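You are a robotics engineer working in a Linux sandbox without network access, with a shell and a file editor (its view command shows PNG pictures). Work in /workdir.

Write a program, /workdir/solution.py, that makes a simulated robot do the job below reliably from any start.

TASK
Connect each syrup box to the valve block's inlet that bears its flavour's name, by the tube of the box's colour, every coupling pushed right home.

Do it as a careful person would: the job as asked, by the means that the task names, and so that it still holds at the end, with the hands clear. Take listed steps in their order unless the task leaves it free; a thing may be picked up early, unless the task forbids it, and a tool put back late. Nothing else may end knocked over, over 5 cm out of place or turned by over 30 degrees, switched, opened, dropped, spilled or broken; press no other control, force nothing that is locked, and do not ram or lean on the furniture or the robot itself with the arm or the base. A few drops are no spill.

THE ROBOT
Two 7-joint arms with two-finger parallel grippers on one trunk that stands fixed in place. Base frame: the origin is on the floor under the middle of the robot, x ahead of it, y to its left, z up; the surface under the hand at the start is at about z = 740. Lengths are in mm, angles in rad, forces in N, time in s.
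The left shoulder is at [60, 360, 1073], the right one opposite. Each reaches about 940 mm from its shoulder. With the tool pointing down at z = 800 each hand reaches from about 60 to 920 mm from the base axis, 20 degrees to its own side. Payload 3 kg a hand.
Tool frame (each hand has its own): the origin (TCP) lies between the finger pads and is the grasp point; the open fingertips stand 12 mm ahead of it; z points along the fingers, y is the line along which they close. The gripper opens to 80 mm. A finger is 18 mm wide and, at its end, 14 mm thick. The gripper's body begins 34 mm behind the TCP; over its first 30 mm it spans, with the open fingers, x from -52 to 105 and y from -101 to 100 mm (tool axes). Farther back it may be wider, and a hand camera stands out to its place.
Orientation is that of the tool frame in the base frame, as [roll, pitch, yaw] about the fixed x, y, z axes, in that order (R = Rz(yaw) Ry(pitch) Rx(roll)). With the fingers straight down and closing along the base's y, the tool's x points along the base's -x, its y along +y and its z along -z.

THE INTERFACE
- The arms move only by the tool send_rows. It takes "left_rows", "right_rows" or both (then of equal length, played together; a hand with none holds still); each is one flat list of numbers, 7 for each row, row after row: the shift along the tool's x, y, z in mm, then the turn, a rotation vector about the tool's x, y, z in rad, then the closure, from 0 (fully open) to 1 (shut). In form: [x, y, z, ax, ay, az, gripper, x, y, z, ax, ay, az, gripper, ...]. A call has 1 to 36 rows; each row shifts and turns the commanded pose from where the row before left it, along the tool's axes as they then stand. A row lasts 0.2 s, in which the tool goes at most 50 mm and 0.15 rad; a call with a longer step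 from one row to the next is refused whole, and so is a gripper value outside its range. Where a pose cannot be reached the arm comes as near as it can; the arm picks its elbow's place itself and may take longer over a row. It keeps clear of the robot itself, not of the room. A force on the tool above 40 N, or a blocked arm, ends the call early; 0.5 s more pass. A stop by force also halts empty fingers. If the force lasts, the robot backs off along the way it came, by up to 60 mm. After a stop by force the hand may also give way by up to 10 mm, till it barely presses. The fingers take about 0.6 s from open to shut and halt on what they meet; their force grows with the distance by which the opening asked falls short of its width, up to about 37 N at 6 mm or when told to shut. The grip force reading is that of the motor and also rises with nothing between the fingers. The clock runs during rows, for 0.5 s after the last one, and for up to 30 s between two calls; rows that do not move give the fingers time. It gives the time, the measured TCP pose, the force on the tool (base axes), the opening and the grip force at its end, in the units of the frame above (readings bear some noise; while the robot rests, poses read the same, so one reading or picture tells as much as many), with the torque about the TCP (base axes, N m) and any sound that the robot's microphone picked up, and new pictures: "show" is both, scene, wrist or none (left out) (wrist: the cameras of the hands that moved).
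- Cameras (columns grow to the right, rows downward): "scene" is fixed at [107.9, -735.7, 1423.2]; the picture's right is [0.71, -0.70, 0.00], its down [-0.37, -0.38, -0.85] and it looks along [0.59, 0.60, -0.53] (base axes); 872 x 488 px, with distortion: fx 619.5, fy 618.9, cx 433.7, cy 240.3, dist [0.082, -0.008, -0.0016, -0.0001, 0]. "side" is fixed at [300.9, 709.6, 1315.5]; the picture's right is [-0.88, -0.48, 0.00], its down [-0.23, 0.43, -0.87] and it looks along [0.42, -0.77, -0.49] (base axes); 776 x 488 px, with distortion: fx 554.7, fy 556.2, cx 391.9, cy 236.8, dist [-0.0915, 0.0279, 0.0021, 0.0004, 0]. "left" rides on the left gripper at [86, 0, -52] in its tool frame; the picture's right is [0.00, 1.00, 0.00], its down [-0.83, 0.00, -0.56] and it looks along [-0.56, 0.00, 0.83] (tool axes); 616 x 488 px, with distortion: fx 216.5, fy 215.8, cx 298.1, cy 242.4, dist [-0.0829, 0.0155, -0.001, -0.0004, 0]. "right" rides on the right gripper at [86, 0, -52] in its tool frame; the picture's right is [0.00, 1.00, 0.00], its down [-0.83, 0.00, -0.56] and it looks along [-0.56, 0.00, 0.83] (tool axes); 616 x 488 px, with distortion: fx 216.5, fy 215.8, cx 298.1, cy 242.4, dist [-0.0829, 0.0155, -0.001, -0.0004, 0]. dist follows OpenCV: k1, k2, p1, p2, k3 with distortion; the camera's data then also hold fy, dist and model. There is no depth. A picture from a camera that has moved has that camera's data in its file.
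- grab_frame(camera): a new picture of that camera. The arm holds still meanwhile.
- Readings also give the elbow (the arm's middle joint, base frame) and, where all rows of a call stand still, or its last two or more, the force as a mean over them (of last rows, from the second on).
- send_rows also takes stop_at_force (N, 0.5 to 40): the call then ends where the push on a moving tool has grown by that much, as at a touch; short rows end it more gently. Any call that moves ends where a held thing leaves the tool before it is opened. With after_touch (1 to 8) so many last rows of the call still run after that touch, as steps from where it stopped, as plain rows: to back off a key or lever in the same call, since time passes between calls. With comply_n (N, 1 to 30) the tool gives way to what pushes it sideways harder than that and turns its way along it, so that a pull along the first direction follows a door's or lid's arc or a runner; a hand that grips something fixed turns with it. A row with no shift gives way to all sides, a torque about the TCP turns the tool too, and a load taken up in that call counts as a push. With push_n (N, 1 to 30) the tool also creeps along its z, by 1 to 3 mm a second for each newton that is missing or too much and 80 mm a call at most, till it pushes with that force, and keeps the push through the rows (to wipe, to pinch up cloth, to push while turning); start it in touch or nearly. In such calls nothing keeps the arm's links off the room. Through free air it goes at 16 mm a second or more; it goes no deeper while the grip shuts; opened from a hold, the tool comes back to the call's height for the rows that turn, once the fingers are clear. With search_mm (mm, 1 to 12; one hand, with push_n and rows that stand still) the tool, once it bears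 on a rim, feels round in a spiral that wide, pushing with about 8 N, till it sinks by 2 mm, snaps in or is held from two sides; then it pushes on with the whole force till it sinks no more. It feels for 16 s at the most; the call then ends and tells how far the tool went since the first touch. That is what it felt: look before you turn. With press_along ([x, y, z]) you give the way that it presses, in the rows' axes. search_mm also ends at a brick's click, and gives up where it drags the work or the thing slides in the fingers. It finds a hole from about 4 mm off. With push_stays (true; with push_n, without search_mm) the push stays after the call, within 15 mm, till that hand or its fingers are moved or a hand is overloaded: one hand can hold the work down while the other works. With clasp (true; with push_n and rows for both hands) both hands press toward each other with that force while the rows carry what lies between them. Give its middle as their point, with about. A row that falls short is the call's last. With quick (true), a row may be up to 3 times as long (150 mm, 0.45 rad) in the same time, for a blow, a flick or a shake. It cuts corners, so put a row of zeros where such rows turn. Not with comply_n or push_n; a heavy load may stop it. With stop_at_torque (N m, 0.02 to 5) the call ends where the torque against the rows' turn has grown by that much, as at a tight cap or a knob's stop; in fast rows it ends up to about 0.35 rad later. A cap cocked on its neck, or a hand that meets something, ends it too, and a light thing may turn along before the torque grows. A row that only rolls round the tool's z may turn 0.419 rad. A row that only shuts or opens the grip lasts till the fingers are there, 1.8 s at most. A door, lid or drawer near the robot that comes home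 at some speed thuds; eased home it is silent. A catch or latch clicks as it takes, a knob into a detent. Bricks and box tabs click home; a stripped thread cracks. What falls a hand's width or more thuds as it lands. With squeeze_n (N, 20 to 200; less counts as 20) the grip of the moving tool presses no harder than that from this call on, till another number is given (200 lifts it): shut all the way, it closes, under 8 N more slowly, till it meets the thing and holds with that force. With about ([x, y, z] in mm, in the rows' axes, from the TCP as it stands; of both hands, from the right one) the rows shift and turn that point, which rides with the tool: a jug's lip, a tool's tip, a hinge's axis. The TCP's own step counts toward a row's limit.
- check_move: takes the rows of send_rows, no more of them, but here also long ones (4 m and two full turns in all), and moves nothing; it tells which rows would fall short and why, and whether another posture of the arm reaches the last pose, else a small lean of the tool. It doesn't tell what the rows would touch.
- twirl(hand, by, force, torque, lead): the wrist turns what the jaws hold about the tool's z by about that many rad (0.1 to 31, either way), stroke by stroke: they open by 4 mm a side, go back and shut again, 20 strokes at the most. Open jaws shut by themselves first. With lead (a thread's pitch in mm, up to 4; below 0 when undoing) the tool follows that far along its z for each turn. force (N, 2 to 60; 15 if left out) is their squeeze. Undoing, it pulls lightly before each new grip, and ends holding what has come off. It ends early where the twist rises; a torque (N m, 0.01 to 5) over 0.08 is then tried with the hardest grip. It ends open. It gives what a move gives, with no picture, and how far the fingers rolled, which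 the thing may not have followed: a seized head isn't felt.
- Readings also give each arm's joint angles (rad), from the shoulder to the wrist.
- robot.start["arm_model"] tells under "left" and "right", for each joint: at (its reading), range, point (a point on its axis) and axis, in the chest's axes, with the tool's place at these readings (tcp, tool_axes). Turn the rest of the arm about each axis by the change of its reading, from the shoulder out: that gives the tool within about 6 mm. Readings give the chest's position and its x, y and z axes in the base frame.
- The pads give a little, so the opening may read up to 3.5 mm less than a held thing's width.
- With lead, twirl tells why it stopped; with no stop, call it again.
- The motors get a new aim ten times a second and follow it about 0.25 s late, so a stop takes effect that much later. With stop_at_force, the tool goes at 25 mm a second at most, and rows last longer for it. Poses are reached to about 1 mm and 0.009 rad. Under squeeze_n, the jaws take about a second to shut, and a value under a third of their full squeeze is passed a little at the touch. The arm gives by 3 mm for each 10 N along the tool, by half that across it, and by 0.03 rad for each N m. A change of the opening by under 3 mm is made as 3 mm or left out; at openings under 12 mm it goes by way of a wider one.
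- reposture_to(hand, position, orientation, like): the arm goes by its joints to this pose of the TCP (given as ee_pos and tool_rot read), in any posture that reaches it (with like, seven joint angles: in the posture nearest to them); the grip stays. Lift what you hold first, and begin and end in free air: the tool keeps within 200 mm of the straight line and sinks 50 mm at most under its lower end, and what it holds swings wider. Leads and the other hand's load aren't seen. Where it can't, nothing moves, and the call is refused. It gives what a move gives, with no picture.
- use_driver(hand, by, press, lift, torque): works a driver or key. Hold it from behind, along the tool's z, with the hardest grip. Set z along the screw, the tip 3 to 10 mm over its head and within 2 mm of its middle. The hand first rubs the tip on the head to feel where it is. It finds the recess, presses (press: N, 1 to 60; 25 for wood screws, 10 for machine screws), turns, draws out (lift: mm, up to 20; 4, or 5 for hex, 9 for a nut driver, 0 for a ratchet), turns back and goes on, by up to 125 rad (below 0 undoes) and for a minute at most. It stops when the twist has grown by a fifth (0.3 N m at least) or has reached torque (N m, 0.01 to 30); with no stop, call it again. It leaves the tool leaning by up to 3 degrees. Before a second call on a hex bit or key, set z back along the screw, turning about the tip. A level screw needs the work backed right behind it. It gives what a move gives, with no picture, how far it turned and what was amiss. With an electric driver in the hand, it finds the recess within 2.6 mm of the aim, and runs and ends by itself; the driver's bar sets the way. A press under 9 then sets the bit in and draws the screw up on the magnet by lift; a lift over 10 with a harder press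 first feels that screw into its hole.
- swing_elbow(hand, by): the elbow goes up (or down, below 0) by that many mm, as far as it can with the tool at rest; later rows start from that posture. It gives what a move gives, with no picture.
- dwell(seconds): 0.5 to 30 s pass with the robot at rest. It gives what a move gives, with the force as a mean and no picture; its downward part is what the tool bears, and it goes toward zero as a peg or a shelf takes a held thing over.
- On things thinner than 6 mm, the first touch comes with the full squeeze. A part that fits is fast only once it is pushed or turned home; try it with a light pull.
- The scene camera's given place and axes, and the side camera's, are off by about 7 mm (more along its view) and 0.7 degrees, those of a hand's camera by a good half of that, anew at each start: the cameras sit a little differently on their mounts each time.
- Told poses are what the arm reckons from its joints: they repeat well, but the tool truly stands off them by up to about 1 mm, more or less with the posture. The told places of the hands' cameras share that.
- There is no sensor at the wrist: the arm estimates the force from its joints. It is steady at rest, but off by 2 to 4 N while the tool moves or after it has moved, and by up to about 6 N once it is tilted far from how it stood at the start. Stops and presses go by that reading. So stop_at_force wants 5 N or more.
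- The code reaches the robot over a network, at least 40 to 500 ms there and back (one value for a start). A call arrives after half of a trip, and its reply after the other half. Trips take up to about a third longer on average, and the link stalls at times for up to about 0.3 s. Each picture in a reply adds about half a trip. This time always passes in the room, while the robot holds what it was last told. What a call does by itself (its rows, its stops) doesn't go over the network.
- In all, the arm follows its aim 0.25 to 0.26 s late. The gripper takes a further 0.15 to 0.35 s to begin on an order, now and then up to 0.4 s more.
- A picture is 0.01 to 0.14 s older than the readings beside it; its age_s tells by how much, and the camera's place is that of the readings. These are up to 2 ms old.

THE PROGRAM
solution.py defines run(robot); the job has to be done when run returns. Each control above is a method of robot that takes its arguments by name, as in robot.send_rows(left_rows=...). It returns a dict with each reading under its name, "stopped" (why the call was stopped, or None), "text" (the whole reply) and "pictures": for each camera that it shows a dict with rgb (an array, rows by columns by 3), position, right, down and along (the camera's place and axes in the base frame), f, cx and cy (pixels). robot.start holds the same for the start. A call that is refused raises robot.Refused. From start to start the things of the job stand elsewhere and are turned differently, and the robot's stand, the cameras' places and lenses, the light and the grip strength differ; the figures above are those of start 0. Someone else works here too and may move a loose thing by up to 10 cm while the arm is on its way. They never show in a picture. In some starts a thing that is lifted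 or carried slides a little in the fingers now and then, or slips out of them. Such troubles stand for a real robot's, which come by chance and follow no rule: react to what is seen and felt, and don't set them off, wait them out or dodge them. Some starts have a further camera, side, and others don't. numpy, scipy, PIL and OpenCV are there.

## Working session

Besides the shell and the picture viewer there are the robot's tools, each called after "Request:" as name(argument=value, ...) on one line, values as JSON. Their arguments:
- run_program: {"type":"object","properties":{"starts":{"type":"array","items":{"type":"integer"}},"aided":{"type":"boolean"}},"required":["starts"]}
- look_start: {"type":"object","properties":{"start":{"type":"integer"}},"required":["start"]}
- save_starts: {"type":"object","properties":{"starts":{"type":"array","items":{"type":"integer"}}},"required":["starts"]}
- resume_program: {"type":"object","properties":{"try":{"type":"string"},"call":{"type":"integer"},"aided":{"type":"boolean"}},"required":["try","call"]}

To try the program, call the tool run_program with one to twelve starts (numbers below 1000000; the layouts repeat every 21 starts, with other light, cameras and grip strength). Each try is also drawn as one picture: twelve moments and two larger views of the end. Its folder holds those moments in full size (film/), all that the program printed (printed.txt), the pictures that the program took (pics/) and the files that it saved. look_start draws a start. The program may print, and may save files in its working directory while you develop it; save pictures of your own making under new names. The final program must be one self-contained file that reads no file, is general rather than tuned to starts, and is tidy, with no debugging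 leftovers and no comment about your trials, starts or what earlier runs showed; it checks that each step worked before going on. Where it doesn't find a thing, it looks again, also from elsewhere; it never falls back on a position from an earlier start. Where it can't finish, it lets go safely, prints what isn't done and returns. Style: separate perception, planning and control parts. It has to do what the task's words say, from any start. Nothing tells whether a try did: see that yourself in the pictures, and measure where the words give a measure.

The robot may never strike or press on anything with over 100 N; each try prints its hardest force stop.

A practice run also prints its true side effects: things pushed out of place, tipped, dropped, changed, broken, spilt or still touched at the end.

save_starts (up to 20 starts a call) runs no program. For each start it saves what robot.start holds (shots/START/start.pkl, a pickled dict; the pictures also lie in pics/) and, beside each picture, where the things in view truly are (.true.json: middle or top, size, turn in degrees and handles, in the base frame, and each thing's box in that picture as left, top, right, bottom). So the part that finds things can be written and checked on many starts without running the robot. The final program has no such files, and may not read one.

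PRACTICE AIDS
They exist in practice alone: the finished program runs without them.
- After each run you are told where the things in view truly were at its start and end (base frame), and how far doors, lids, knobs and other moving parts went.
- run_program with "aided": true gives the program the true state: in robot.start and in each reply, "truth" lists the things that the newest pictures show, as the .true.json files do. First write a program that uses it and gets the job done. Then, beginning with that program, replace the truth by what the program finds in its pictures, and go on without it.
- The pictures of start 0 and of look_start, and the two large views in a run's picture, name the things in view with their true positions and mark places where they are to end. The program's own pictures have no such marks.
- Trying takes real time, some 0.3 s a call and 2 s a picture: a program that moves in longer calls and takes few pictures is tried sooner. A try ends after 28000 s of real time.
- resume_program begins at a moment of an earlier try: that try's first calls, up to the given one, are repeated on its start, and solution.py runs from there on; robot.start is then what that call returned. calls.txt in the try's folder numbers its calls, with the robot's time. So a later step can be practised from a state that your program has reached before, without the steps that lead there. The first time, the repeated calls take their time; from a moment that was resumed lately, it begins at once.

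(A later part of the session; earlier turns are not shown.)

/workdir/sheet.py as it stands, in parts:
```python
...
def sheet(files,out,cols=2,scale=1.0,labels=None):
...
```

```bash
cd /workdir; python3 - <<'E'
from sheet import sheet
D='runs/036_start118/pics/'
fs=[D+f'{n}_left.png' for n in (656,658,659,668,669,670,680,681,682,693,694,695)]
sheet(fs,'view/a.jpg',3,0.85,[f.split('/')[-1] for f in fs])
E
cat src/f_scene.py
```

```text
# ---------------------------------------------------------------------------------------------
# Planning: what is known of the work place, and the room that the hand needs in it
# ---------------------------------------------------------------------------------------------

def block_of_points(xs, ys, zs, step=14.0):
    axes = [np.linspace(*span, int(np.ptp(span) / step) + 2) for span in (xs, ys, zs)]
    return np.stack(np.meshgrid(*axes), -1).reshape(-1, 3)


HAND = np.concatenate([block_of_points((-9, 9), (-28, 28), (-34, 12)),          # fingers
                       block_of_points((-20, 20), (-101, 101), (-60, -35)),     # body, front
                       block_of_points((-32, 32), (-101, 101), (-150, -62)),    # body, back
                       block_of_points((-53, -32), (-18, 18), (-80, -45)),      # block on its far side
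                       block_of_points((32, 100), (-18, 18), (-90, -49)),       # camera
                       block_of_points((-52, 52), (-52, 52), (-290, -110), 30)])


@dataclass(eq=False)
class Tube:
    colour: int
    box: Port
    inlet: Port
    ends: list = field(default_factory=list)    # where its loose couplings were seen or left
    course: np.ndarray = None                   # points along it from right to left, while it lies loose
    covers: dict = field(default_factory=dict)  # the loose tubes that lie on it, each with the y at which it does
    stuck: np.ndarray = None                    # where a coupling lay that could not be got at
    shifts: int = 0                             # how often it was moved to make order
    tries: int = 0                              # how often it was set about

    @property
    def side(self):
        """1 where its box is to the left of its inlet, -1 where to the right."""
        return 1 if self.box.centre[1] > self.inlet.centre[1] else -1

    @property
    def open_ports(self):
        return [port for port in (self.box, self.inlet) if not port.plugged]

    def end_toward(self, side):
        return max(self.ends, key=lambda end: side * end.centre[1])

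    def lane(self, y, beyond=None):
        """How far ahead it lies at a place along the row; past its ends, as far as they do unless that is given."""
        return np.interp(y, self.course[:, 1], self.course[:, 0], beyond, beyond)

    def note(self, old, new):
        self.ends = [new if end is old else end for end in self.ends]
        return new


@dataclass
class Scene:
    boxes: list
    inlets: list
    table_z: float
    edges: tuple = None         # the table's front x, left y and right y
    palette: np.ndarray = None
    tubes: list = None

    @property
    def middle(self):
        return np.mean([inlet.centre for inlet in self.inlets], axis=0)

    @property
    def face_x(self):
        return min(port.centre[0] for port in self.boxes + self.inlets)

    @property
    def looped(self):
        """The tubes that are plugged in at one end or both."""
        return [tube for tube in self.tubes if len(tube.open_ports) < 2]

    @property
    def loose(self):
        """The tubes that were last seen lying on the table from end to end."""
        return [tube for tube in self.tubes if tube.course is not None]

    def brink(self, side):
        """How far out along the row the table reaches on a side."""
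        return side * self.edges[side]

    def solids(self):
        """Boxes, block and plugged couplings as (front middle, heading, depth, width, bottom, top)."""
        span = np.linalg.norm(self.inlets[0].centre - self.inlets[-1].centre)
        solids = [(box.centre, box.heading, BOX_DEPTH, BOX_WIDTH, -PORT_HEIGHT, BOX_HEIGHT - PORT_HEIGHT)
                  for box in self.boxes]
        solids.append((self.middle, self.inlets[0].heading, BLOCK_DEPTH, span + 2 * BLOCK_MARGIN,
                       -PORT_HEIGHT, BLOCK_HEIGHT - PORT_HEIGHT))
        return solids + [(port.centre - 44 * port.way_in, port.heading, 44.0, 26.0, -PORT_HEIGHT, 12.0)
                         for port in self.boxes + self.inlets if port.plugged]

    def clearance(self, points):
        """How far each point is from the nearest solid; below 0 inside one."""
        nearest = np.inf
        for front, heading, depth, width, bottom, top in self.solids():
            local = (points - front) @ np.column_stack([level(heading), across(heading), UP])
            outside = np.abs(local - [depth / 2, 0, (bottom + top) / 2]) - [depth / 2, width / 2, (top - bottom) / 2]
            nearest = np.minimum(nearest, np.linalg.norm(np.maximum(outside, 0), axis=-1)
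                                 + np.minimum(outside.max(-1), 0))
        return nearest

    def room(self, pose):
        """How far the hand is from the nearest solid in a pose."""
        return float(self.clearance(pose[0] + HAND @ pose[1].T).min())

    def inside_edges(self, points):
        """How far points are from the table's nearest edge."""
        front, left, right = self.edges
        return np.minimum(points[..., 0] - front, np.minimum(left - points[..., 1], points[..., 1] - right))

    def plan_grid(self, y_range, height, step=PLAN_STEP):
        xs, ys = np.arange(self.edges[0] - 90, self.face_x + 60, step), np.arange(*y_range, step)
        return np.stack([*np.meshgrid(xs, ys, indexing="ij"), np.full((len(xs), len(ys)), self.table_z + height)], -1)


def between(start, goal, step=40.0, turn=0.12):
    """Poses on the straight way from one pose to another, without the first."""
    spin = Rotation.from_matrix(start[1].T @ goal[1]).as_rotvec()
    count = int(max(1, np.ceil(np.linalg.norm(goal[0] - start[0]) / step), np.ceil(np.linalg.norm(spin) / turn)))
    return [(start[0] + share * (goal[0] - start[0]), start[1] @ Rotation.from_rotvec(share * spin).as_matrix())
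            for share in np.arange(1, count + 1) / count]


def raised(pose, height):
    """The pose, straight above itself at no less than a height."""
    return np.array([*pose[0][:2], max(pose[0][2], height)]), pose[1]


def shifted(pose, shift):
    return pose[0] + shift, pose[1]


def route(scene, start, goal, height=95.0):
    """Way points from one pose to another: over the tubes, clear of the solids, turning by way of heading 0."""
    first, last = (raised(pose, scene.table_z + height) for pose in (start, goal))
    headings = wrap(np.array([heading_of(pose[1][:, 1]) - np.pi / 2 for pose in (start, goal)]))
    for back in (np.inf, -70.0, -120.0, -170.0, -220.0):
        near, far = ((np.minimum(pose[0], [scene.face_x + back, np.inf, np.inf]), pose[1]) for pose in (first, last))
        halfway = [((near[0] + far[0]) / 2, tool_axes(headings.mean(), rad(15)))]
        crossing = [near] + halfway * bool(np.ptp(headings) > 2.6) + [far]
        if all(scene.room(pose) > 8 for a, b in zip(crossing, crossing[1:]) for pose in [a] + between(a, b, 25.0)):
            break
    return [first, *crossing, last, goal]


def backed_off(scene, pose):
    """The pose, drawn back from the row as far as the hand needs room."""
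    while scene.room(pose) < 15:
        pose = shifted(pose, -10 * level(0.0))
    return pose


def within_reach(side, pose):
    """The pose, drawn toward an arm's shoulder as far as its wrist needs."""
    span = np.append((pose[0] - WRIST_BACK * pose[1][:, 2])[:2] - SHOULDER * [1, side], 0.0)
    return shifted(pose, -max(np.linalg.norm(span) - 770, 0) * unit(span))


def look_pose(eye, target):
    """The tool's pose that has its camera at eye, looking toward the row with target in the picture."""
    tilt = np.clip(np.arctan2(target[0] - eye[0], eye[2] - target[2]) - rad(31), rad(-10), rad(35))
    axes = tool_axes(0.0, tilt)
    return np.asarray(eye, float) - axes @ CAMERA_PLACE, axes


def parking_pose(side):
    return np.array([500.0, side * 480.0, ROUGH_TABLE_Z + 340]), tool_axes(0.0, 0.0)


def first_looks(side):
    """Poses over the height of the boxes from which to find the row."""
    return [(np.array([670.0, side * y, ROUGH_TABLE_Z + 235]), tool_axes(0.0, rad(28))) for y in (340, 100)]


def survey_looks(ports, side):
    """Poses for one hand that face its half of the row, varied enough to calibrate its camera."""
    middle = np.median([port.centre for port in ports if not port.on_box] or [ports[0].centre], axis=0)
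    outer = max(side * (port.centre[1] - middle[1]) for port in ports)
    x, z = min(port.centre[0] for port in ports), middle[2]
    looks = ((35, 0, 95, 20, 80), (15, 40, 125, 100, 100), (-10, 0, 95, 60, 180), (30, 0, 105, outer / 2, 130),
             (0, 75, 165, outer - 130, 70), (-10, 0, 95, outer - 60, 180), (30, -30, 110, outer - 40, 100),
             (30, 0, 100, outer + 15, 140))
    return [(np.array([x - back, side * max(side * middle[1] + out, -20), z + up]),
             tool_axes(side * rad(turn), rad(tilt))) for tilt, turn, back, out, up in looks]


def close_looks(scene, point):
    """Three poses that see a point on the table from places in a triangle."""
    x = min(point[0] - 20, scene.face_x - 150)
    eyes = ((x, point[1] + 65, 195), (x - 95, point[1], 165), (x, point[1] - 65, 195))
    return [look_pose(np.array(eye) + scene.table_z * UP, point) for eye in eyes]


def table_looks(scene, side):
    """Poses for one hand that see its half of the table, from the edge inward."""
    x, z = scene.face_x, scene.table_z
    return [look_pose([x - 170 - 100 * (i % 2), y, z + 210], [x - 150, y, z])
            for i, y in enumerate(side * np.linspace(scene.brink(side) - 70, -10, 5))]


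def box_looks(point):
    """Poses that face a box's front from well away."""
    return [(point + [-back, aside, up], tool_axes(0.0, rad(30)))
            for back, aside, up in ((190, -60, 170), (150, -20, 110), (190, 20, 110), (150, 60, 170))]


def read_scene(views, port_z, mounts):
    """The scene that the views show; None unless every box has its inlet beyond doubt."""
    ports = find_ports(views, port_z)
    for _ in range(2):
        if len(ports) < 4:
            return None
        calibrate(views, ports, mounts)
        ports = settle_ports(views, ports)
        boxes, inlets = ([port for port in ports if port.on_box == kind] for kind in (True, False))
        if len(boxes) != len(inlets) or len(inlets) < 2:
            return None
        line_up(inlets)
        for box in boxes:
            box.heading = face_heading(views, box)
    error = calibrate(views, ports, mounts)
    scene = Scene(boxes, inlets, np.mean([port.centre[2] for port in ports]) - PORT_HEIGHT)
    partners, margin = match_names(views, boxes, inlets)
    foot = scene.middle - PORT_HEIGHT * UP
    reaches = [find_edge(views, foot, -level(0.0), (120, 450), (-300, 300)),
               find_edge(views, foot, across(0.0), (boxes[0].centre[1] - foot[1] + 60, 900), (30, 200)),
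               find_edge(views, foot, -across(0.0), (foot[1] - boxes[-1].centre[1] + 60, 900), (-200, -30))]
    if error > 0.2 or margin < 0.15 or None in reaches:
        return None
    scene.edges = foot[0] - reaches[0], foot[1] + reaches[1], foot[1] - reaches[2]
    scene.palette = np.array([box_colour(views, box) for box in boxes])
    scene.tubes = [Tube(colour, box, inlet) for colour, (box, inlet) in enumerate(zip(boxes, partners))]
    return scene


def has_moved(views, port):
    return not any(np.linalg.norm(at_height(*pair, port.centre) - port.centre) < 3 for pair in sightings(views, port))


def place_box(scene, views, tube):
    """Finds a tube's box again by the colour of its port. Tells whether the views show it."""
    for port in settle_ports(views, find_ports(views, tube.box.centre[2])):
        if port.on_box and np.abs(np.angle(box_colour(views, port) / scene.palette)).argmin() == tube.colour:
            for _ in range(2):
                port.centre = triangulate(sightings(views, port), port.centre)[0]
                port.heading = face_heading(views, port)
            if np.linalg.norm(port.centre - tube.box.centre) > 3.5 or abs(port.heading - tube.box.heading) > rad(4):
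                tube.box.centre, tube.box.heading = port.centre, port.heading
            return True
    return False


def loose_couplings(scene, views, colour, y_range):
    """The couplings of a colour that are not plugged in, the best fitting first."""
    found = []
    for height in (8.0, 30.0, -20.0, -55.0):
        grid = scene.plan_grid(y_range, height)
        shaped = [view for view in views if view.pose()[0][2] > scene.table_z + 110]
        for guess in spot_couplings(shaped, colour, grid, scene.clearance(grid + (8.0 - height) * UP) > 0):
            coupling = fit_coupling(nearest_views(shaped, guess.centre)[:4], guess)
            if (coupling and coupling.misfit < 0.21
                    and all(np.linalg.norm(coupling.centre - port.centre) > 30 for port in scene.boxes + scene.inlets)
                    and all(np.linalg.norm(coupling.centre - other.centre) > 14 for other in found)):
                found.append(rested(scene, coupling))
        if found:
            break
    return sorted(found, key=lambda coupling: coupling.misfit)


def note_courses(scene, views):
    """Notes how the tubes run that are not plugged in, and which of them lies on which."""
    grid = scene.plan_grid(np.array(scene.edges[:0:-1]) + [-15, 15], 6.0)[:, ::2]
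    plans = plan_views(views, grid) * (scene.clearance(grid) > 0)
    runs = [trace_tube(plans, tube.colour) for tube in scene.tubes]
    for tube, run in zip(scene.tubes, runs):
        points = grid[run]
        whole = len(points) > 0 and abs(np.linalg.norm(points[0] - points[-1]) - END_TO_END) < 90
        tube.course = points if whole and len(tube.open_ports) == 2 else None
    for tube in scene.tubes:
        places = {other: grid[0, lies_on(plans, runs, other.colour, tube.colour), 1]
                  for other in scene.loose if other is not tube and tube in scene.loose}
        tube.covers = {other: ys for other, ys in places.items() if len(ys)}


def note_ends(scene, views):
    """Notes the loose couplings. One too many means that a port has lost its own."""
    for tube in scene.tubes:
        if tube.course is not None:
            ends = [Coupling(tube.colour, tube.course[5 * side], -side * np.pi / 2) for side in (1, -1)]
        else:
            ends = loose_couplings(scene, views, tube.colour, scene.edges[:0:-1])
        for port in (tube.box, tube.inlet):
            if port.plugged and len(ends) > len(tube.open_ports):
                port.plugged = shows_coupling(views, port, tube.colour)
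        tube.ends = ends[:len(tube.open_ports)]


def shows_coupling(views, port, colour):
    """Whether a coupling of that colour stands out of a port."""
    points = port.centre - np.outer(np.arange(12.0, 30.0, 2.0), port.way_in)
    return occupied(nearest_views(views, points)[:4], points, [colour], strict=False).mean() > 0.4


def rested(scene, coupling):
    """A coupling found about at the table's height lies flat on it."""
    if coupling.centre[2] < scene.table_z + 10.0 and scene.inside_edges(coupling.centre) > 0:
        coupling.centre[2], coupling.pitch = scene.table_z + 8.0, 0.0
    return coupling
```

View /workdir/view/a.jpg

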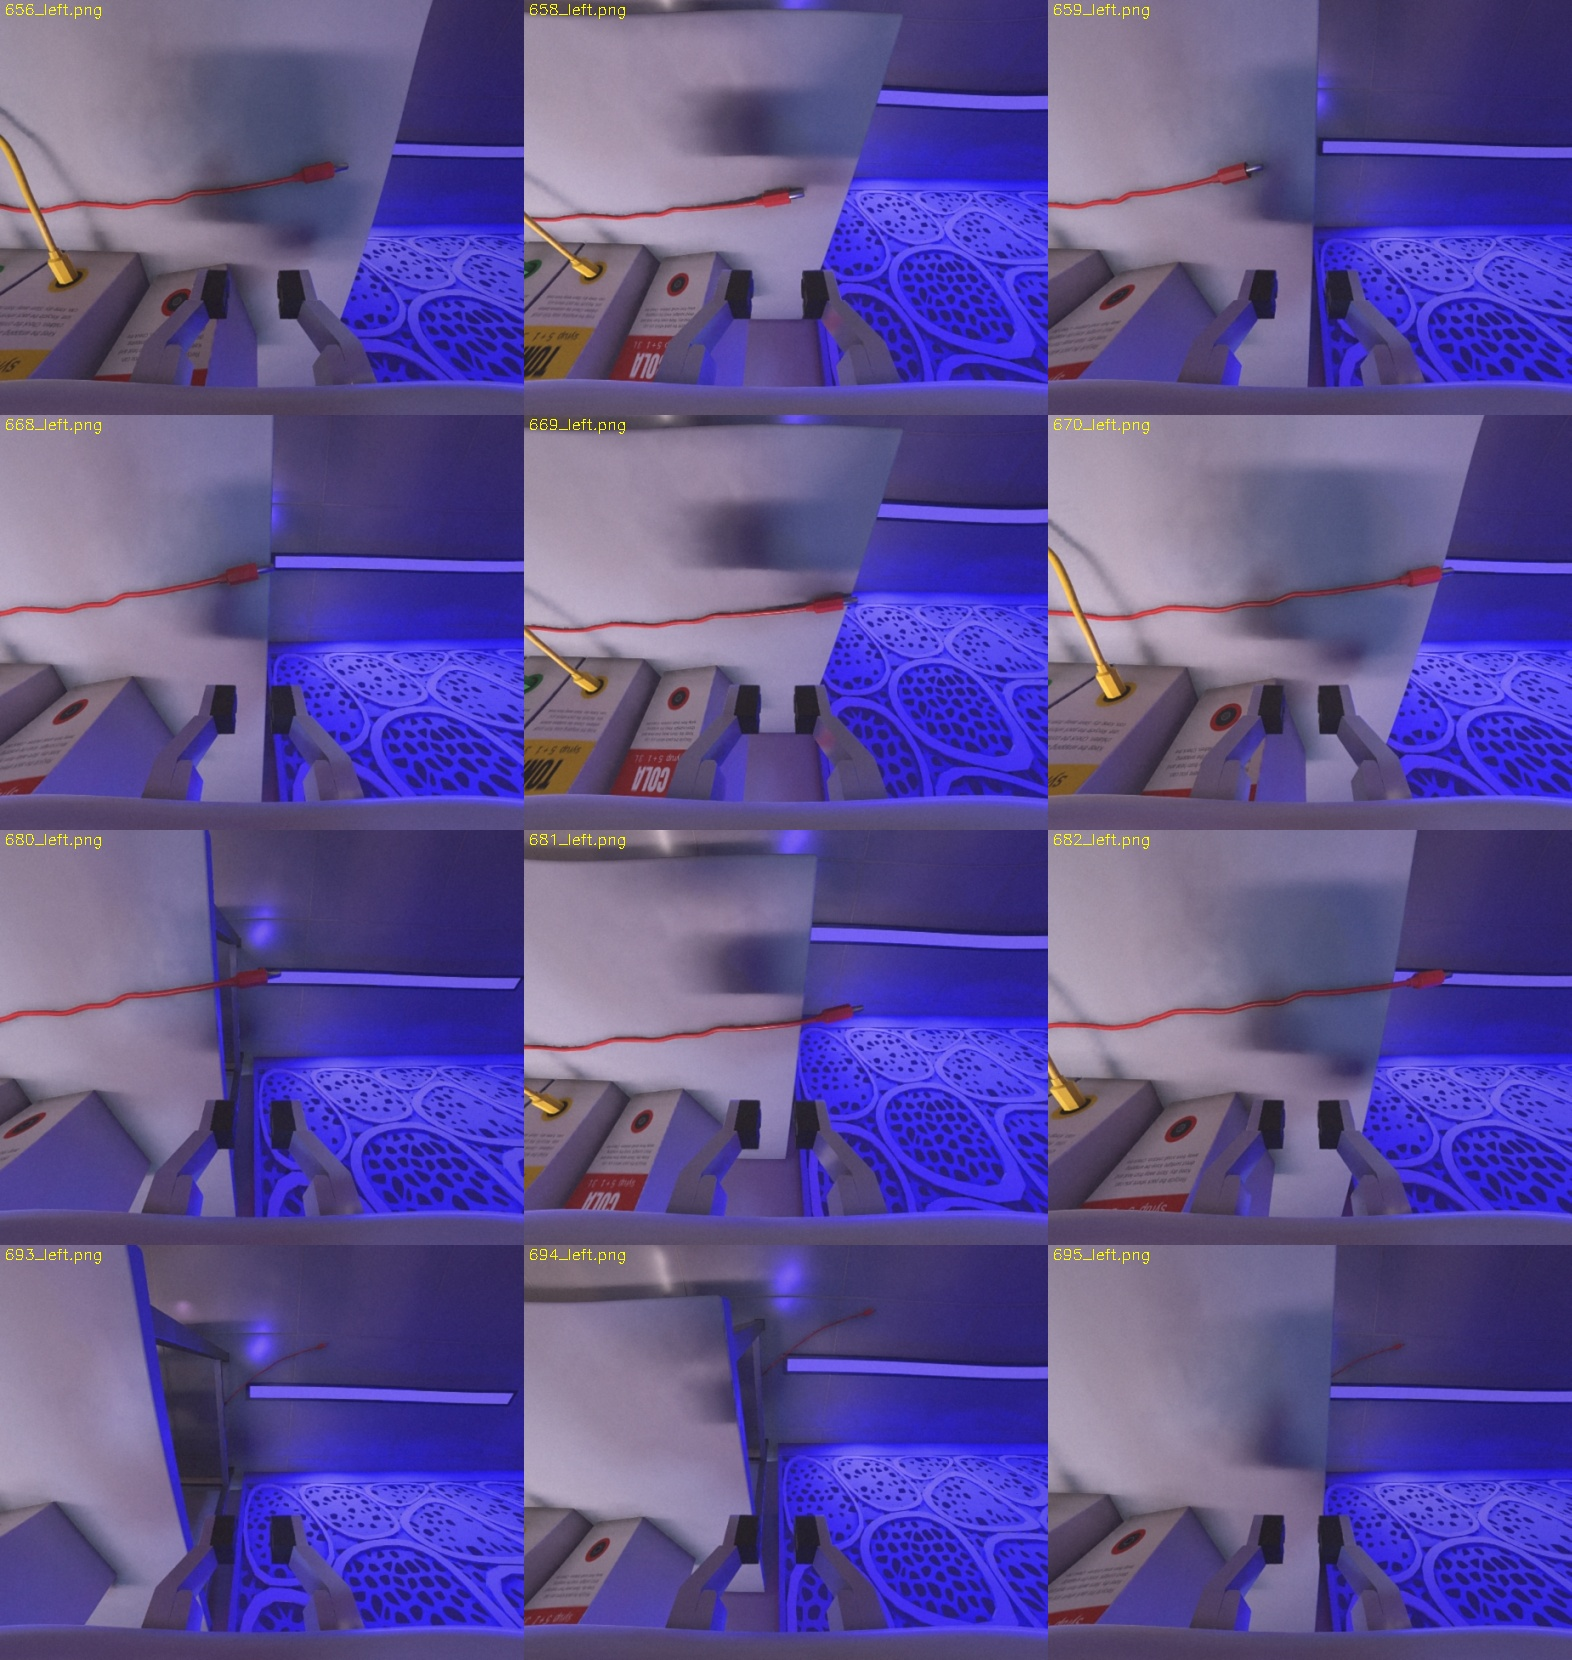

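```bash
cd /workdir; cat src/e_tubes.py src/b_view.py; cat devtail.py; cat t_next.py
```

```text
# ---------------------------------------------------------------------------------------------
# Perception: tubes and couplings
# ---------------------------------------------------------------------------------------------

PLAN_STEP = 1.5


@dataclass(eq=False)
class Coupling:
    colour: int                 # the index of the box whose colour it has
    centre: np.ndarray          # the middle of its body
    heading: float              # the way its nose points
    pitch: float = 0.0
    misfit: float = 0.0

    @property
    def axis(self):
        return np.cos(self.pitch) * level(self.heading) + np.sin(self.pitch) * UP

    def at(self, ahead):
        """Points on the axis, so far ahead of the body's middle."""
        return self.centre + np.multiply.outer(ahead, self.axis)


def median_colour(colour, window):
    real, imaginary = (cv2.medianBlur(np.clip(part * 100 + 128.5, 0, 255).astype(np.uint8), int(window) | 1)
                       for part in (colour.real, colour.imag))
    return real / 100 - 1.28 + 1j * (imaginary / 100 - 1.28)


def tint(view, palette, table_z):
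    """Gives the view a channel for each colour: how fully a pixel has it, against its surroundings."""
    colour = chroma(cv2.GaussianBlur(view.rgb, (0, 0), 0.7))
    scale = view.focal[0] / max(view.pose()[0][2] - table_z, 110.0)
    ground = median_colour(colour, 120 * scale)
    ground = median_colour(np.where(np.abs(colour - ground) > 0.3, ground, colour), 45 * scale)
    share = (colour - ground)[..., None] / palette
    off_hue = np.abs(np.angle(share))
    own = (off_hue == off_hue.min(-1, keepdims=True)) & (off_hue < 0.7)
    view.tints = []
    for amount in np.moveaxis((share.real * own).astype(np.float32), -1, 0):
        peak = np.maximum(cv2.dilate(amount, np.ones((7, 7))), 0.75)
        filled = cv2.morphologyEx(amount, cv2.MORPH_CLOSE, cv2.getStructuringElement(cv2.MORPH_ELLIPSE, (7, 7)))
        view.tints.append(np.clip((filled / peak - 0.22) / 0.52, 0, 1))
    return view


def occupied(views, points, colours, strict):
    """Which points hold a tube of one of the colours, by all views that see them.

    Unless strict, a view that shows another tube there counts as blocked, not as a denial.
    """
    seen = np.array([view.sees(points) for view in views])
    tints = np.array([[view.sample(points, channel) > 0.4 for channel in view.tints] for view in views])
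    shown = tints[:, colours] & seen[:, None]
    denied = ~(tints[:, colours] if strict else tints.any(1, keepdims=True)) & seen[:, None]
    return (shown.any(0) & ~denied.any(0)).any(0) & (seen.sum(0) > 1)


def tube_spots(views, colour, grid):
    """Short pieces of a tube that lie low over a level grid of points, each with its middle and heading."""
    points = grid[:, :, None] + np.arange(-12.0, 33.0, 3.0)[:, None] * UP
    seen = np.array([view.sees(points) for view in views])
    shown = np.array([view.sample(points, view.tints[colour]) for view in views])
    weight = np.where(seen, shown, 1.0).min(0) ** 2 * (seen.sum(0) > 2)
    points, weight = points[weight > 0.2], weight[weight > 0.2]
    spots = []
    for seed in points[np.argsort(-weight)][::5]:
        if all(np.linalg.norm((seed - spot.centre)[:2]) > 12 for spot in spots):
            near = weight * (np.linalg.norm((points - seed)[:, :2], axis=1) < 13)
            middle = near @ points / near.sum()
            spread, axes = np.linalg.eigh((near * (points - middle)[:, :2].T) @ (points - middle)[:, :2] / near.sum())
            middle[2] = max(middle[2], grid[0, 0, 2])
            misfit = float(spread[0] / (spread[1] + 1e-9) + (near.sum() < 40))
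            spots.append(Coupling(colour, middle, heading_of(axes[:, 1]), misfit=misfit))
    return [spot for spot in spots if spot.misfit < 0.2 and spot.centre[2] < grid[0, 0, 2] + 21]


def coupling_answer(plan, heading):
    """How much each place of a colour's plan view looks like a coupling with that heading."""
    x, y = np.meshgrid(*[np.arange(-39.0, 40.0, PLAN_STEP)] * 2, indexing="ij")
    ahead, left = x * np.cos(heading) + y * np.sin(heading), y * np.cos(heading) - x * np.sin(heading)

    def mean(back, front, low, high):
        zone = (ahead > back) & (ahead < front) & (left > low) & (left < high)
        return cv2.filter2D(plan, -1, (zone / zone.sum()).astype(np.float32), borderType=cv2.BORDER_CONSTANT)

    body = np.minimum(mean(-13, 13, 4.0, 7.5), mean(-13, 13, -7.5, -4.0))
    flanks = mean(-22, 22, 12, 16) + mean(-22, 22, -16, -12)
    return 0.85 * body + 0.15 * mean(-38, -17, -2.5, 2.5) - 0.4 * flanks - 0.35 * mean(22, 38, -4, 4)


def spot_couplings(views, colour, grid, clear):
    """Rough couplings of a colour on a level grid of points, the likeliest first."""
    seen = np.array([view.sees(grid) for view in views])
    values = np.array([view.sample(grid, view.tints[colour]) for view in views])
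    plan = ((values * seen).sum(0) / np.maximum(seen.sum(0), 2) * clear).astype(np.float32)
    headings = rad(np.arange(-180, 180, 15))
    answers = np.array([coupling_answer(plan, heading) for heading in headings])
    best = answers.max(0)
    peaks = np.argwhere((best == ndimage.maximum_filter(best, 25)) & (best > 0.45))
    peaks = sorted(peaks, key=lambda peak: -best[tuple(peak)])[:4]
    return [Coupling(colour, grid[i, j], headings[answers[:, i, j].argmax()]) for i, j in peaks]


COLOURED_PARTS = ((-BODY / 2, BODY / 2, BODY_RADIUS), (-BODY / 2 - RELIEF, 0.0, RELIEF_RADIUS),
                  (-BODY / 2 - RELIEF - 25, 0.0, TUBE_RADIUS))


def outline_distance(view, coupling, pixels, parts=COLOURED_PARTS):
    """How far pixels lie outside round parts (back, front, radius) of a coupling in a view."""
    axis, side = coupling.axis, across(coupling.heading)
    angles = np.arange(16) * np.pi / 8
    spokes = np.cos(angles)[:, None] * side + np.sin(angles)[:, None] * np.cross(axis, side)
    ends = view.project(coupling.at(np.array([-10.0, 10.0])))
    turns = heading_of(ends[1] - ends[0]) + angles
    normals = np.array([np.cos(turns), np.sin(turns)])
    along, nearest = pixels @ normals, np.inf
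    for back, front, radius in parts:
        rims = coupling.at(np.array([back, front]))[:, None] + radius * spokes
        nearest = np.minimum(nearest, (along - (view.project(rims).reshape(-1, 2) @ normals).max(0)).max(1))
    return nearest


def coupling_patch(view, coupling):
    """The pixels round a coupling that nothing else covers, and how fully they have its colour."""
    scale = view.focal[0] / ((coupling.centre - view.pose()[0]) @ view.pose()[1][:, 2])
    middle, reach, stride = view.project(coupling.at(-4.0)), int(45 * scale), max(int(scale / 1.2), 1)
    height, width = view.rgb.shape[:2]
    u, v = np.meshgrid(*[np.arange(max(int(m) - reach, 0), min(int(m) + reach, size), stride)
                         for m, size in zip(middle, (width, height))])
    pixels = np.column_stack([u.ravel(), v.ravel()])
    pixels = pixels[outline_distance(view, coupling, pixels, COLOURED_PARTS[:2]) < 3 + 3 * scale]
    if (view.pose()[0] - coupling.at(BODY / 2)) @ coupling.axis > 0.25 * view.distance(coupling.centre):
        front = ((BODY / 2, BODY / 2 + NOSE, BODY_RADIUS + 1),)
        pixels = pixels[outline_distance(view, coupling, pixels, front) > -1.5 * scale]
    tints = np.array([channel[pixels[:, 1], pixels[:, 0]] for channel in view.tints])
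    free = np.delete(tints, coupling.colour, 0).max(0) < 0.3
    return pixels[free].astype(float), tints[coupling.colour][free]


def fit_coupling(views, guess):
    """The pose in which a coupling's outline fits all views; None if there is none."""
    coupling = guess
    for _ in range(3):
        corners = coupling.at(np.array([-26.0, 0.0, 20.0]))[:, None] + np.outer([-10, 10], across(coupling.heading))
        patches = [(view, *coupling_patch(view, coupling)) for view in views if view.sees(corners).all()]
        patches = [patch for patch in patches if len(patch[1]) > 100]
        if len(patches) < 2:
            return None

        def misses(x):
            trial = Coupling(guess.colour, x[:3], x[3], x[4])
            parts = [0.5 - 0.5 * np.tanh((outline_distance(view, trial, pixels) - x[5]) / 1.3) - values
                     for view, pixels, values in patches]
            return np.concatenate(parts + [[x[4] / 0.1, x[5] / 1.0]])

        start = np.array([*coupling.centre, coupling.heading, coupling.pitch, 0.0])
        fit = least_squares(misses, start, x_scale=[1, 1, 1, 0.05, 0.05, 0.5], max_nfev=12, xtol=1e-5, ftol=1e-4)
        moved = np.linalg.norm(fit.x[:3] - coupling.centre)
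        coupling = Coupling(guess.colour, fit.x[:3], wrap(fit.x[3]), fit.x[4], float(np.sqrt(np.mean(fit.fun ** 2))))
        if moved < 1.0:
            break
    return coupling


def plan_views(views, grid):
    """For each colour, how fully the points of a level grid have it, mostly by near views from steeply above."""
    rays = np.array([view.pose()[0] for view in views])[:, None, None] - grid
    weights = (200 * np.maximum(rays[..., 2], 0) / (rays ** 2).sum(-1)) ** 6 * [view.sees(grid) for view in views]
    return sum(weight * [view.sample(grid, channel) for channel in view.tints]
               for view, weight in zip(views, weights)) / (weights.sum(0) + 1e-9)


def best_run(gain):
    """The unbroken run of cells, one in each column, that gathers the most, as rows and columns."""
    total, came, steps = np.zeros(gain.shape), np.zeros(gain.shape, int), np.arange(-2, 3)
    rows = np.clip(np.arange(len(gain))[:, None] + steps, 0, len(gain) - 1)
    for j in range(1, gain.shape[1]):
        options = total[rows, j - 1] - 0.03 * steps ** 2
        came[:, j] = rows[np.arange(len(gain)), options.argmax(1)]
        total[:, j] = np.maximum(options.max(1) + gain[:, j], 0)
    (i, j), cells = np.unravel_index(total.argmax(), total.shape), []
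    while total[i, j] > 0:
        cells.append((i, j))
        i, j = came[i, j], j - 1
    return tuple(np.array(cells[::-1], int).reshape(-1, 2).T)


def trace_tube(plans, colour):
    """The cells of the plan views through which a tube runs along the row, also where others hide it."""
    own, others = cv2.GaussianBlur(plans[colour], (1, 7), 0), np.delete(plans, colour, 0).max(0)
    gain = np.maximum(own, 0.22 * others) - 0.3
    rows, columns = best_run(gain)
    most = int((END_TO_END + 40) / (2 * PLAN_STEP))
    first = np.convolve(gain[rows, columns], np.ones(most), "valid").argmax() if len(rows) > most else 0
    return rows[first:first + most], columns[first:first + most]


def lies_on(plans, runs, top, low):
    """The columns in which one tube, between its couplings, hides another or crosses it without being hidden itself."""
    columns, at_top, at_low = np.intersect1d(runs[top][1][12:-12], runs[low][1], return_indices=True)
    rows = {top: runs[top][0][12:-12][at_top], low: runs[low][0][at_low]}
    apart = PLAN_STEP * (rows[top] - rows[low])

    def hides(one, other):
        shown = plans[:, rows[other], columns]
        return (shown[other] < 0.45) & (shown[one] > 0.6) & (np.abs(apart) < 5)

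    crosses = (apart > 5).any() and (apart < -5).any() and not hides(low, top).any()
    return columns[np.abs(apart) < 5 if crosses else hides(top, low)]

# ---------------------------------------------------------------------------------------------
# Perception: cameras
# ---------------------------------------------------------------------------------------------

class View:
    """A hand camera's picture. Its told pose is corrected by the mount error of that camera."""

    def __init__(self, picture, hand, mounts, opening=0.0):
        self.hand, self.mounts, self.opening = hand, mounts, opening
        self.rgb = np.asarray(picture["rgb"], np.float32)
        u, _, vt = np.linalg.svd(np.column_stack([picture[k] for k in ("right", "down", "along")]))
        self.told = np.asarray(picture["position"], float), u @ vt
        self.focal = np.array([picture["f"], picture.get("fy", picture["f"])], float)
        self.centre = np.array([picture["cx"], picture["cy"]], float)
        self.dist = np.asarray(picture.get("dist", np.zeros(5)), float)

    def pose(self, mount=None):
        mount = self.mounts[self.hand] if mount is None else mount
        position, axes = self.told
        return position + axes @ mount[:3], axes @ cv2.Rodrigues(mount[3:])[0]

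    def _normalised(self, points, mount=None):
        position, axes = self.pose(mount)
        local = (np.asarray(points, float) - position) @ axes
        depth = np.maximum(local[..., 2], 1e-3)
        return np.clip(local[..., 0] / depth, -3, 3), np.clip(local[..., 1] / depth, -3, 3)

    def project(self, points, mount=None):
        x, y = self._normalised(points, mount)
        k1, k2, p1, p2, k3 = self.dist
        r = x * x + y * y
        gain = 1 + r * (k1 + r * (k2 + r * k3))
        bent = np.stack([x * gain + 2 * p1 * x * y + p2 * (r + 2 * x * x),
                         y * gain + p1 * (r + 2 * y * y) + 2 * p2 * x * y], -1)
        return bent * self.focal + self.centre

    def sees(self, points):
        """Which points lie in the picture and are not hidden by the hand's own body or fingers."""
        x, y = self._normalised(points)
        u, v = np.moveaxis(self.project(points), -1, 0)
        height, width = self.rgb.shape[:2]
        inside = (u > 1) & (u < width - 2) & (v > 1) & (v < height - 2) & (x * x + y * y < 4.5)
        aside = np.abs(x) - self.opening / 200 * (1 + 0.8 * np.maximum(y - 0.3, 0))
        finger = (y > 0.24) & (aside > -0.07) & (aside < 0.17 + 0.62 * np.maximum(y - 0.36, 0))
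        return inside & (y < 0.72) & ~finger

    def sample(self, points, image=None):
        """The picture's values (or those of an image of its size) at points in space."""
        image = self.rgb if image is None else image
        uv = self.project(points).astype(np.float32)
        flat = uv.reshape(-1, 2)
        padded = np.resize(flat, (-(-len(flat) // 1024), 1024, 2))
        values = cv2.remap(image, padded, None, cv2.INTER_LINEAR, borderMode=cv2.BORDER_REPLICATE)
        return values.reshape((-1,) + image.shape[2:])[:len(flat)].reshape(uv.shape[:-1] + image.shape[2:])

    def distance(self, point):
        return float(np.linalg.norm(self.pose()[0] - point))


def nearest_views(views, points):
    """The views that see a point or all of several, the nearest first."""
    middle = np.reshape(points, (-1, 3)).mean(0)
    return sorted((view for view in views if view.sees(points).all()), key=lambda view: view.distance(middle))


def grey(rgb):
    return np.log(rgb.mean(-1) + 8.0)


def face_grid(origin, heading, rightward, upward):
    """Points on an upright face that is looked at along heading, as rows from the top down."""
    return (origin - np.asarray(rightward)[None, :, None] * across(heading)
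            + np.asarray(upward)[::-1, None, None] * UP)



import sys,types,pickle,builtins
np.set_printoptions(precision=1,suppress=True,linewidth=200)
class Spy:
    def __init__(s,robot,n=0): s._r=robot; s.n=n; s.start=robot.start; s.t=robot.start['time']; s.Refused=robot.Refused
    def __getattr__(s,k):
        f=getattr(s._r,k)
        def g(*a,**kw):
            s.n+=1; r=f(*a,**kw)
            if r.get('pictures'): open('shots.txt','a').write(f'{s.n}\n'*len(r['pictures']))
            if 'time' in r and k!='check_move': s.t=r['time']
            if r.get('stopped') and not kw.get('stop_at_force') and not kw.get('search_mm'): print('   STOP',r['stopped'][:110])
            if 'thud' in r.get('text',''): print('   THUD')
            return r
        return g
def begin(robot,state=None):
    m=types.ModuleType('lib'); sys.modules['lib']=m
    for c in (Port,Coupling,Tube,Scene,Grip): c.__module__='lib'; setattr(m,c.__name__,c)
    st=pickle.load(open(state,'rb')) if state else dict(n=0)
    spy=Spy(robot,st['n']); job=Job(spy)
    if state:
        job.mounts.update(st['mounts']); job.scene=st['scene']
        for k,a in job.arms.items(): a.closure=st['arms'][k]['closure']
    log=open('log.txt','a')
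    def pr(*a,**k):
        builtins.print(f'[{spy.n} {spy.t:.0f}s]',*a,flush=True,file=log,**k)
        if a and str(a[0]).startswith(('Looking','Not done','Giving','While','The ')): builtins.print(f'[{spy.n}]',str(a[0])[:90])
    begin.__globals__['print']=pr
    def peek(arm):
        r=robot.grab_frame(camera='scene'); spy.n+=1; open('shots.txt','a').write(f'{spy.n}\n')
        pr('    peek',arm.pose[0].round(),' '.join(t['name'][0]+'%d,%d,%d'%(t['centre'][0],t['centre'][1],t['centre'][2]-740) for t in r.get('truth',[]) if 'coupling' in t['name'] and not (abs(t['centre'][2]-792)<3 and t['centre'][0]>740)))
    if PEEK: job.spy=peek
    def save():
        pickle.dump(dict(n=spy.n,mounts=job.mounts,scene=job.scene,arms={k:dict(closure=a.closure) for k,a in job.arms.items()}),open(f'state{spy.n}.pkl','wb')); pr('saved')
    job.save=save
    return spy,job
def run(robot):
    spy,job=begin(robot,STATE)
    try:
        if not STATE:
            job.survey()
            print(job.scene.middle,np.array(job.scene.edges))
        job.work()
    finally:
        job.finish()
PEEK=True
STATE=None
from t_plan import *
import re
from multiprocessing import Pool
N='rygbp'
def one(spec):
    run,n=spec
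    s,vs=load(run,n-13 if n>40 else n-11,n); vs=[v for v in vs if v.pose()[0][2]>s.table_z+110][-10:]
    for t in s.tubes: t.covers={}
    note_courses(s,vs); note_ends(s,vs)
    txt=' '.join(f"{N[t.colour]}{'~'*(t.course is not None)}{''.join(N[o.colour]+'@%d'%ys.mean() for o,ys in t.covers.items())}:"+'/'.join('%d,%d'%tuple(e.centre[:2]) for e in t.ends) for t in s.tubes)
    seq=[]
    for sh in shifts_wanted(s):
        t,st=sh.tube,sh.stretch; end=t.end_toward(st.side)
        y=st.side*np.clip(st.side*end.centre[1],st.near+10,st.far-10)
        lo,hi=st.lanes or (s.edges[0]+60,735)
        xs=[x for x in np.arange(lo,hi,6) if st.lanes or s.room(plug_grasp(Coupling(0,np.array([x,y,s.table_z+8]),st.side*np.pi/2)))>9]
        c=[entanglement(s,t,np.array([x,y,746.]))+0.5*abs(x-end.centre[0])+1.5*max(85-(x-s.edges[0]),0) for x in xs]
        seq.append(f"{N[t.colour]}{'<>'[st.side<0]}{'L' if st.lanes else ''}{xs[int(np.argmin(c))]:.0f},{int(y)}({min(c):.0f}){'H'+N[sh.held.colour] if sh.held else ''}")
    return f'{run} {n} {txt} | '+' '.join(seq)
if __name__=='__main__':
    specs=[]
    for a in sys.argv[1:]:
        run,k=a.split(','); ns=[int(m[1]) for l in open(f'runs/{run}/log.txt') if (m:=re.match(r'\[(\d+) \d+s\] scan',l))][:int(k)]
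        specs+=[(run,n) for n in ns]
    if 1:
        for r in map(one,specs): print(r,flush=True)
```

```bash
cd /workdir; cat t_plan.py; cat src/h_arm.py; ls runs/036_start118/pics | sort -n | head -90 | grep png | tr '\n' ' '; cat runs/036_start118/pics/656_left.json | head -50 | tr -d '\n '; grep -n "def chroma" -A12 src/c_ports.py; grep -n "def find_edge" -A25 src/*.py; grep -n "def box_colour" -A14 src/*.py
```

```text
from offl import *
import sys
def load(run,a,b):
    D='runs/'+run
    f=sorted(glob.glob(D+'/state*.pkl'),key=lambda f:int(f.split('state')[-1][:-4]))[0]
    st=pickle.load(open(f,'rb')); s=st['scene']
    vs=views(D,st['mounts'])
    num=lambda f:int(os.path.basename(f).split('_')[0])
    fs=sorted(glob.glob(D+'/pics/*.png'),key=num)
    if os.path.exists(D+'/shots.txt'):
        cs=[int(l) for l in open(D+'/shots.txt')]
        own=[num(f) for f in fs if num(f)>0][-len(cs):]; idx=dict(zip(own,cs))
        vs=[v for v in vs if a<=idx.get(v.n,-1)<=b]
    else: vs=[v for v in vs if v.n>0][:20]
    for v in vs: v.opening=0; tint(v,s.palette,s.table_z)
    return s,vs
def mosaic(s,vs,h=6.0,step=1.0):
    g=s.plan_grid(s.edges[:0:-1],h,step)[70:-50]
    d=np.array([np.where(v.sees(g),np.linalg.norm(g-v.pose()[0],axis=-1)**2/np.maximum(v.pose()[0][2]-g[...,2],1),1e9) for v in vs])
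    k=d.argmin(0); im=np.zeros(g.shape[:2]+(3,),np.float32)
    for i,v in enumerate(vs): im[k==i]=v.sample(g)[k==i]
    return g,im
if __name__=='__main__':
    out=[]
    for run,a,b in (('030_start5',1,24),('030_start12',1,24),('030_start12',150,160),('030_start52',1,24),('030_start52',68,81)):
        s,vs=load(run,a,b); g,im=mosaic(s,vs); im=im[::-1,::-1,::-1].astype(np.uint8)
        im=cv2.resize(im,(1500,300)); cv2.putText(im,f'{run} {a} {len(vs)}',(5,20),0,0.6,(0,255,255),1); out.append(im)
    cv2.imwrite('view/a.jpg',np.vstack(out))

# ---------------------------------------------------------------------------------------------
# Control: one arm
# ---------------------------------------------------------------------------------------------

class Mishap(Exception):
    """A step did not work; the job looks again and goes on from what it finds."""


class Arm:
    def __init__(self, robot, hand, mounts):
        self.robot, self.hand, self.mounts = robot, hand, mounts
        self.side, self.reply, self.closure = SIDE[hand], robot.start, 1.0
        self.grip = None            # the kind of grip with which the fingers hold something
        self.tip = None             # the held coupling's tip in the tool frame
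        self.way_down = None        # poses that lead to where what is held can be let go
        self.heard_snap = False

    def reading(self, name):
        return np.asarray(self.reply[f"{self.hand}_{name}"], float)

    @property
    def pose(self):
        return self.reading("ee_pos"), Rotation.from_euler("xyz", self.reading("tool_rot")).as_matrix()

    @property
    def force(self):
        return self.reading("ft_force")

    @property
    def width(self):
        return float(self.reading("gripper_width"))

    def is_at(self, pose, distance, angle):
        return np.linalg.norm(self.pose[0] - pose[0]) < distance and np.allclose(self.pose[1], pose[1], atol=angle)

    def rows(self, way, step, turn):
        rows, here = [], self.pose
        for goal in way:
            if np.linalg.norm(goal[0] - here[0]) < 0.01 and np.allclose(goal[1], here[1], atol=1e-4):
                continue
            for pose in between(here, goal, step, turn):
                rows.append([*here[1].T @ (pose[0] - here[0]),
                             *Rotation.from_matrix(here[1].T @ pose[1]).as_rotvec(), self.closure])
                here = pose
        return rows

    def send(self, rows, show="none", **options):
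        """Plays rows, in as many calls as they need. Gives why they were stopped, or None."""
        for first in range(0, len(rows), 36):
            flat = [float(value) for row in rows[first:first + 36] for value in row]
            self.reply = self.robot.send_rows(**{f"{self.hand}_rows": flat}, **options,
                                              show=show if first + 36 >= len(rows) else "none")
            self.heard_snap |= "snap" in self.reply["text"]
            if self.reply["stopped"]:
                break
        return self.reply["stopped"]

    def still(self, count):
        return [[0.0] * 6 + [self.closure]] * count

    def move(self, way, step=40.0, turn=0.12, rest=0, **options):
        return self.send(self.rows(way, step, turn) + self.still(rest) or self.still(1), **options)

    def travel(self, way, step=40.0, turn=0.12, **options):
        """A move through free air, which has to end where it should with what it holds."""
        stopped = self.move(way, step, turn, **options)
        self.check_hold()
        if stopped:
            raise Mishap(f"the {self.hand} arm was stopped: {stopped}")
        if np.linalg.norm(self.pose[0] - way[-1][0]) > 25:
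            raise Mishap(f"the {self.hand} arm fell short")

    def check_hold(self):
        if self.grip and self.width < 0.7 * self.grip.widths[0]:
            self.grip = None
            raise Mishap("the tube slipped out of the fingers")

    def ease(self, goal):
        """A slow move that ends where the hand or what it holds meets something. Tells whether it got there."""
        stopped = not self.is_at(goal, 1.5, 0.015) and self.move([goal], 10.0, 0.05, stop_at_force=10.0)
        self.check_hold()
        return not stopped

    def draw(self, goal):
        """A slow move that drags a tube. Where the tube catches, it eases off and tries from aside."""
        for aside in ([-20, 0, 15], [-20, 0, 25], [45, 0, -10], [-45, 0, 20]):
            back = unit(self.pose[0] - goal[0] + 1e-6)
            if self.ease(goal):
                return
            print("  the tube caught", self.pose[0].round(), self.force)  #D
            self.ease(shifted(self.pose, 25 * back))
            self.ease(shifted(self.pose, aside))
        raise Mishap("the tube is caught on something")

    def settle(self, pose, tolerance=0.4):
        for _ in range(3):
            if not self.is_at(pose, tolerance, 0.004):
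                self.travel([pose], rest=1)

    def reaches(self, way):
        rows = self.rows(way, 2000.0, 1.5)
        reply = self.robot.check_move(**{f"{self.hand}_rows": [float(value) for row in rows for value in row]})
        return "short" not in reply["text"]

    def straighten(self):
        """Brings the arm back to a posture like that of the start, with the tool where it is."""
        like = self.robot.start[f"{self.hand}_joint angles"]
        try:
            self.reply = self.robot.reposture_to(hand=self.hand, like=[float(angle) for angle in like],
                                                 position=self.reading("ee_pos").tolist(),
                                                 orientation=self.reading("tool_rot").tolist())
        except self.robot.Refused as refusal:
            print(f"The {self.hand} arm keeps its posture: {refusal}")

    @property
    def twist(self):
        """How far the upper arm is rolled away from the plain posture with the elbow on top."""
        return abs(self.reading("joint angles")[2])

    def set_opening(self, opening, **options):
        self.closure = 1 - opening / 80
        return self.send(self.still(1), **options)

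    def view(self):
        reply = self.reply if self.hand in self.reply["pictures"] else self.robot.grab_frame(camera=self.hand)
        return View(reply["pictures"][self.hand], self.hand, self.mounts, self.width)

    def look(self, way, step=45.0):
        self.travel(way, step, 0.14, rest=1, show="wrist")
        return self.view()
000_left.png 000_right.png 000_scene.png 000_side.png 002_right.png 003_right.png 006_left.png 008_left.png 009_left.png 010_left.png 012_left.png 013_left.png 014_left.png 016_left.png 017_left.png 019_left.png 023_right.png 024_right.png 026_right.png 027_right.png 028_right.png 030_right.png 031_right.png 033_right.png 034_right.png 036_right.png 037_right.png 038_right.png 040_right.png 044_left.png 045_left.png 047_left.png 048_left.png 049_left.png 052_right.png 054_right.png 055_right.png 056_right.png 058_right.png 060_right.png 074_right.png 075_right.png 076_right.png 077_right.png 078_right.png {"position":[643.6,392.8,935.0],"right":[0.0005,1.0,0.0016],"down":[0.9116,-0.0012,0.4109],"along":[0.4109,0.0012,-0.9116],"f":216.5,"cx":298.1,"cy":242.4,"fy":215.8,"dist":[-0.0829,0.0155,-0.001,-0.0004,0],"model":"radial","age_s":0.111}src/d_labels.py:60:def find_edge(views, start, outward, span, sweep):
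src/d_labels.py-61-    """How far from start the table ends: the first long straight step in colour that the views agree on."""
src/d_labels.py-62-    steps = np.arange(*span, 2.0)
src/d_labels.py-63-    grid = start + steps[:, None, None] * outward + np.linspace(*sweep, 40)[:, None] * np.cross(UP, outward)
src/d_labels.py-64-    strengths = []
src/d_labels.py-65-    for view in views:
src/d_labels.py-66-        shades = ndimage.median_filter(np.log(view.sample(grid) + 12.0), (15, 1, 1))
src/d_labels.py-67-        jump = np.linalg.norm(np.median(np.roll(shades, 3, 0) - np.roll(shades, -3, 0), axis=1), axis=-1)
src/d_labels.py-68-        usable = ndimage.minimum_filter1d(view.sees(grid).mean(1) > 0.7, 7, mode="constant")
src/d_labels.py-69-        strengths.append(np.where(usable, jump, np.nan))
src/d_labels.py-70-    strength = np.array([np.median(column[~np.isnan(column)]) if (~np.isnan(column)).sum() > 1 else 0.0
src/d_labels.py-71-                         for column in np.transpose(strengths)])
src/d_labels.py-72-    if strength.max() < 0.12:
src/d_labels.py-73-        return None
src/d_labels.py-74-    first = np.argmax(strength > max(0.12, 0.45 * strength.max()))
src/d_labels.py-75-    return float(steps[first + strength[first:first + 6].argmax()])
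src/d_labels.py:12:def box_colour(views, port):
src/d_labels.py-13-    """The colour of the ring round a box's port, against the box's white."""
src/d_labels.py-14-    nearest = sorted((view for view, _ in sightings(views, port)), key=lambda view: view.distance(port.centre))
src/d_labels.py-15-    ring, white = np.mean([chroma(np.median(view.sample(port.centre + circle([15.3, 22.0], 24, port.heading)), axis=0))
src/d_labels.py-16-                           for view in nearest[:3]], axis=0)
src/d_labels.py-17-    return ring - white
src/d_labels.py-18-
src/d_labels.py-19-
src/d_labels.py-20-def name_image(view, port):
src/d_labels.py-21-    """The name over a port, cut to its ink and brought to one size, and its width over its height."""
src/d_labels.py-22-    half, low, high = (46.0, 83.5, 115.5) if port.on_box else (20.5, 19.0, 41.0)
src/d_labels.py-23-    grid = face_grid(port.centre, port.heading, np.linspace(-half, half, 200), np.linspace(low, high, 80))
src/d_labels.py-24-    if not view.sees(grid).all():
src/d_labels.py-25-        return None
src/d_labels.py-26-    ink = view.sample(grid, grey(view.rgb))
```

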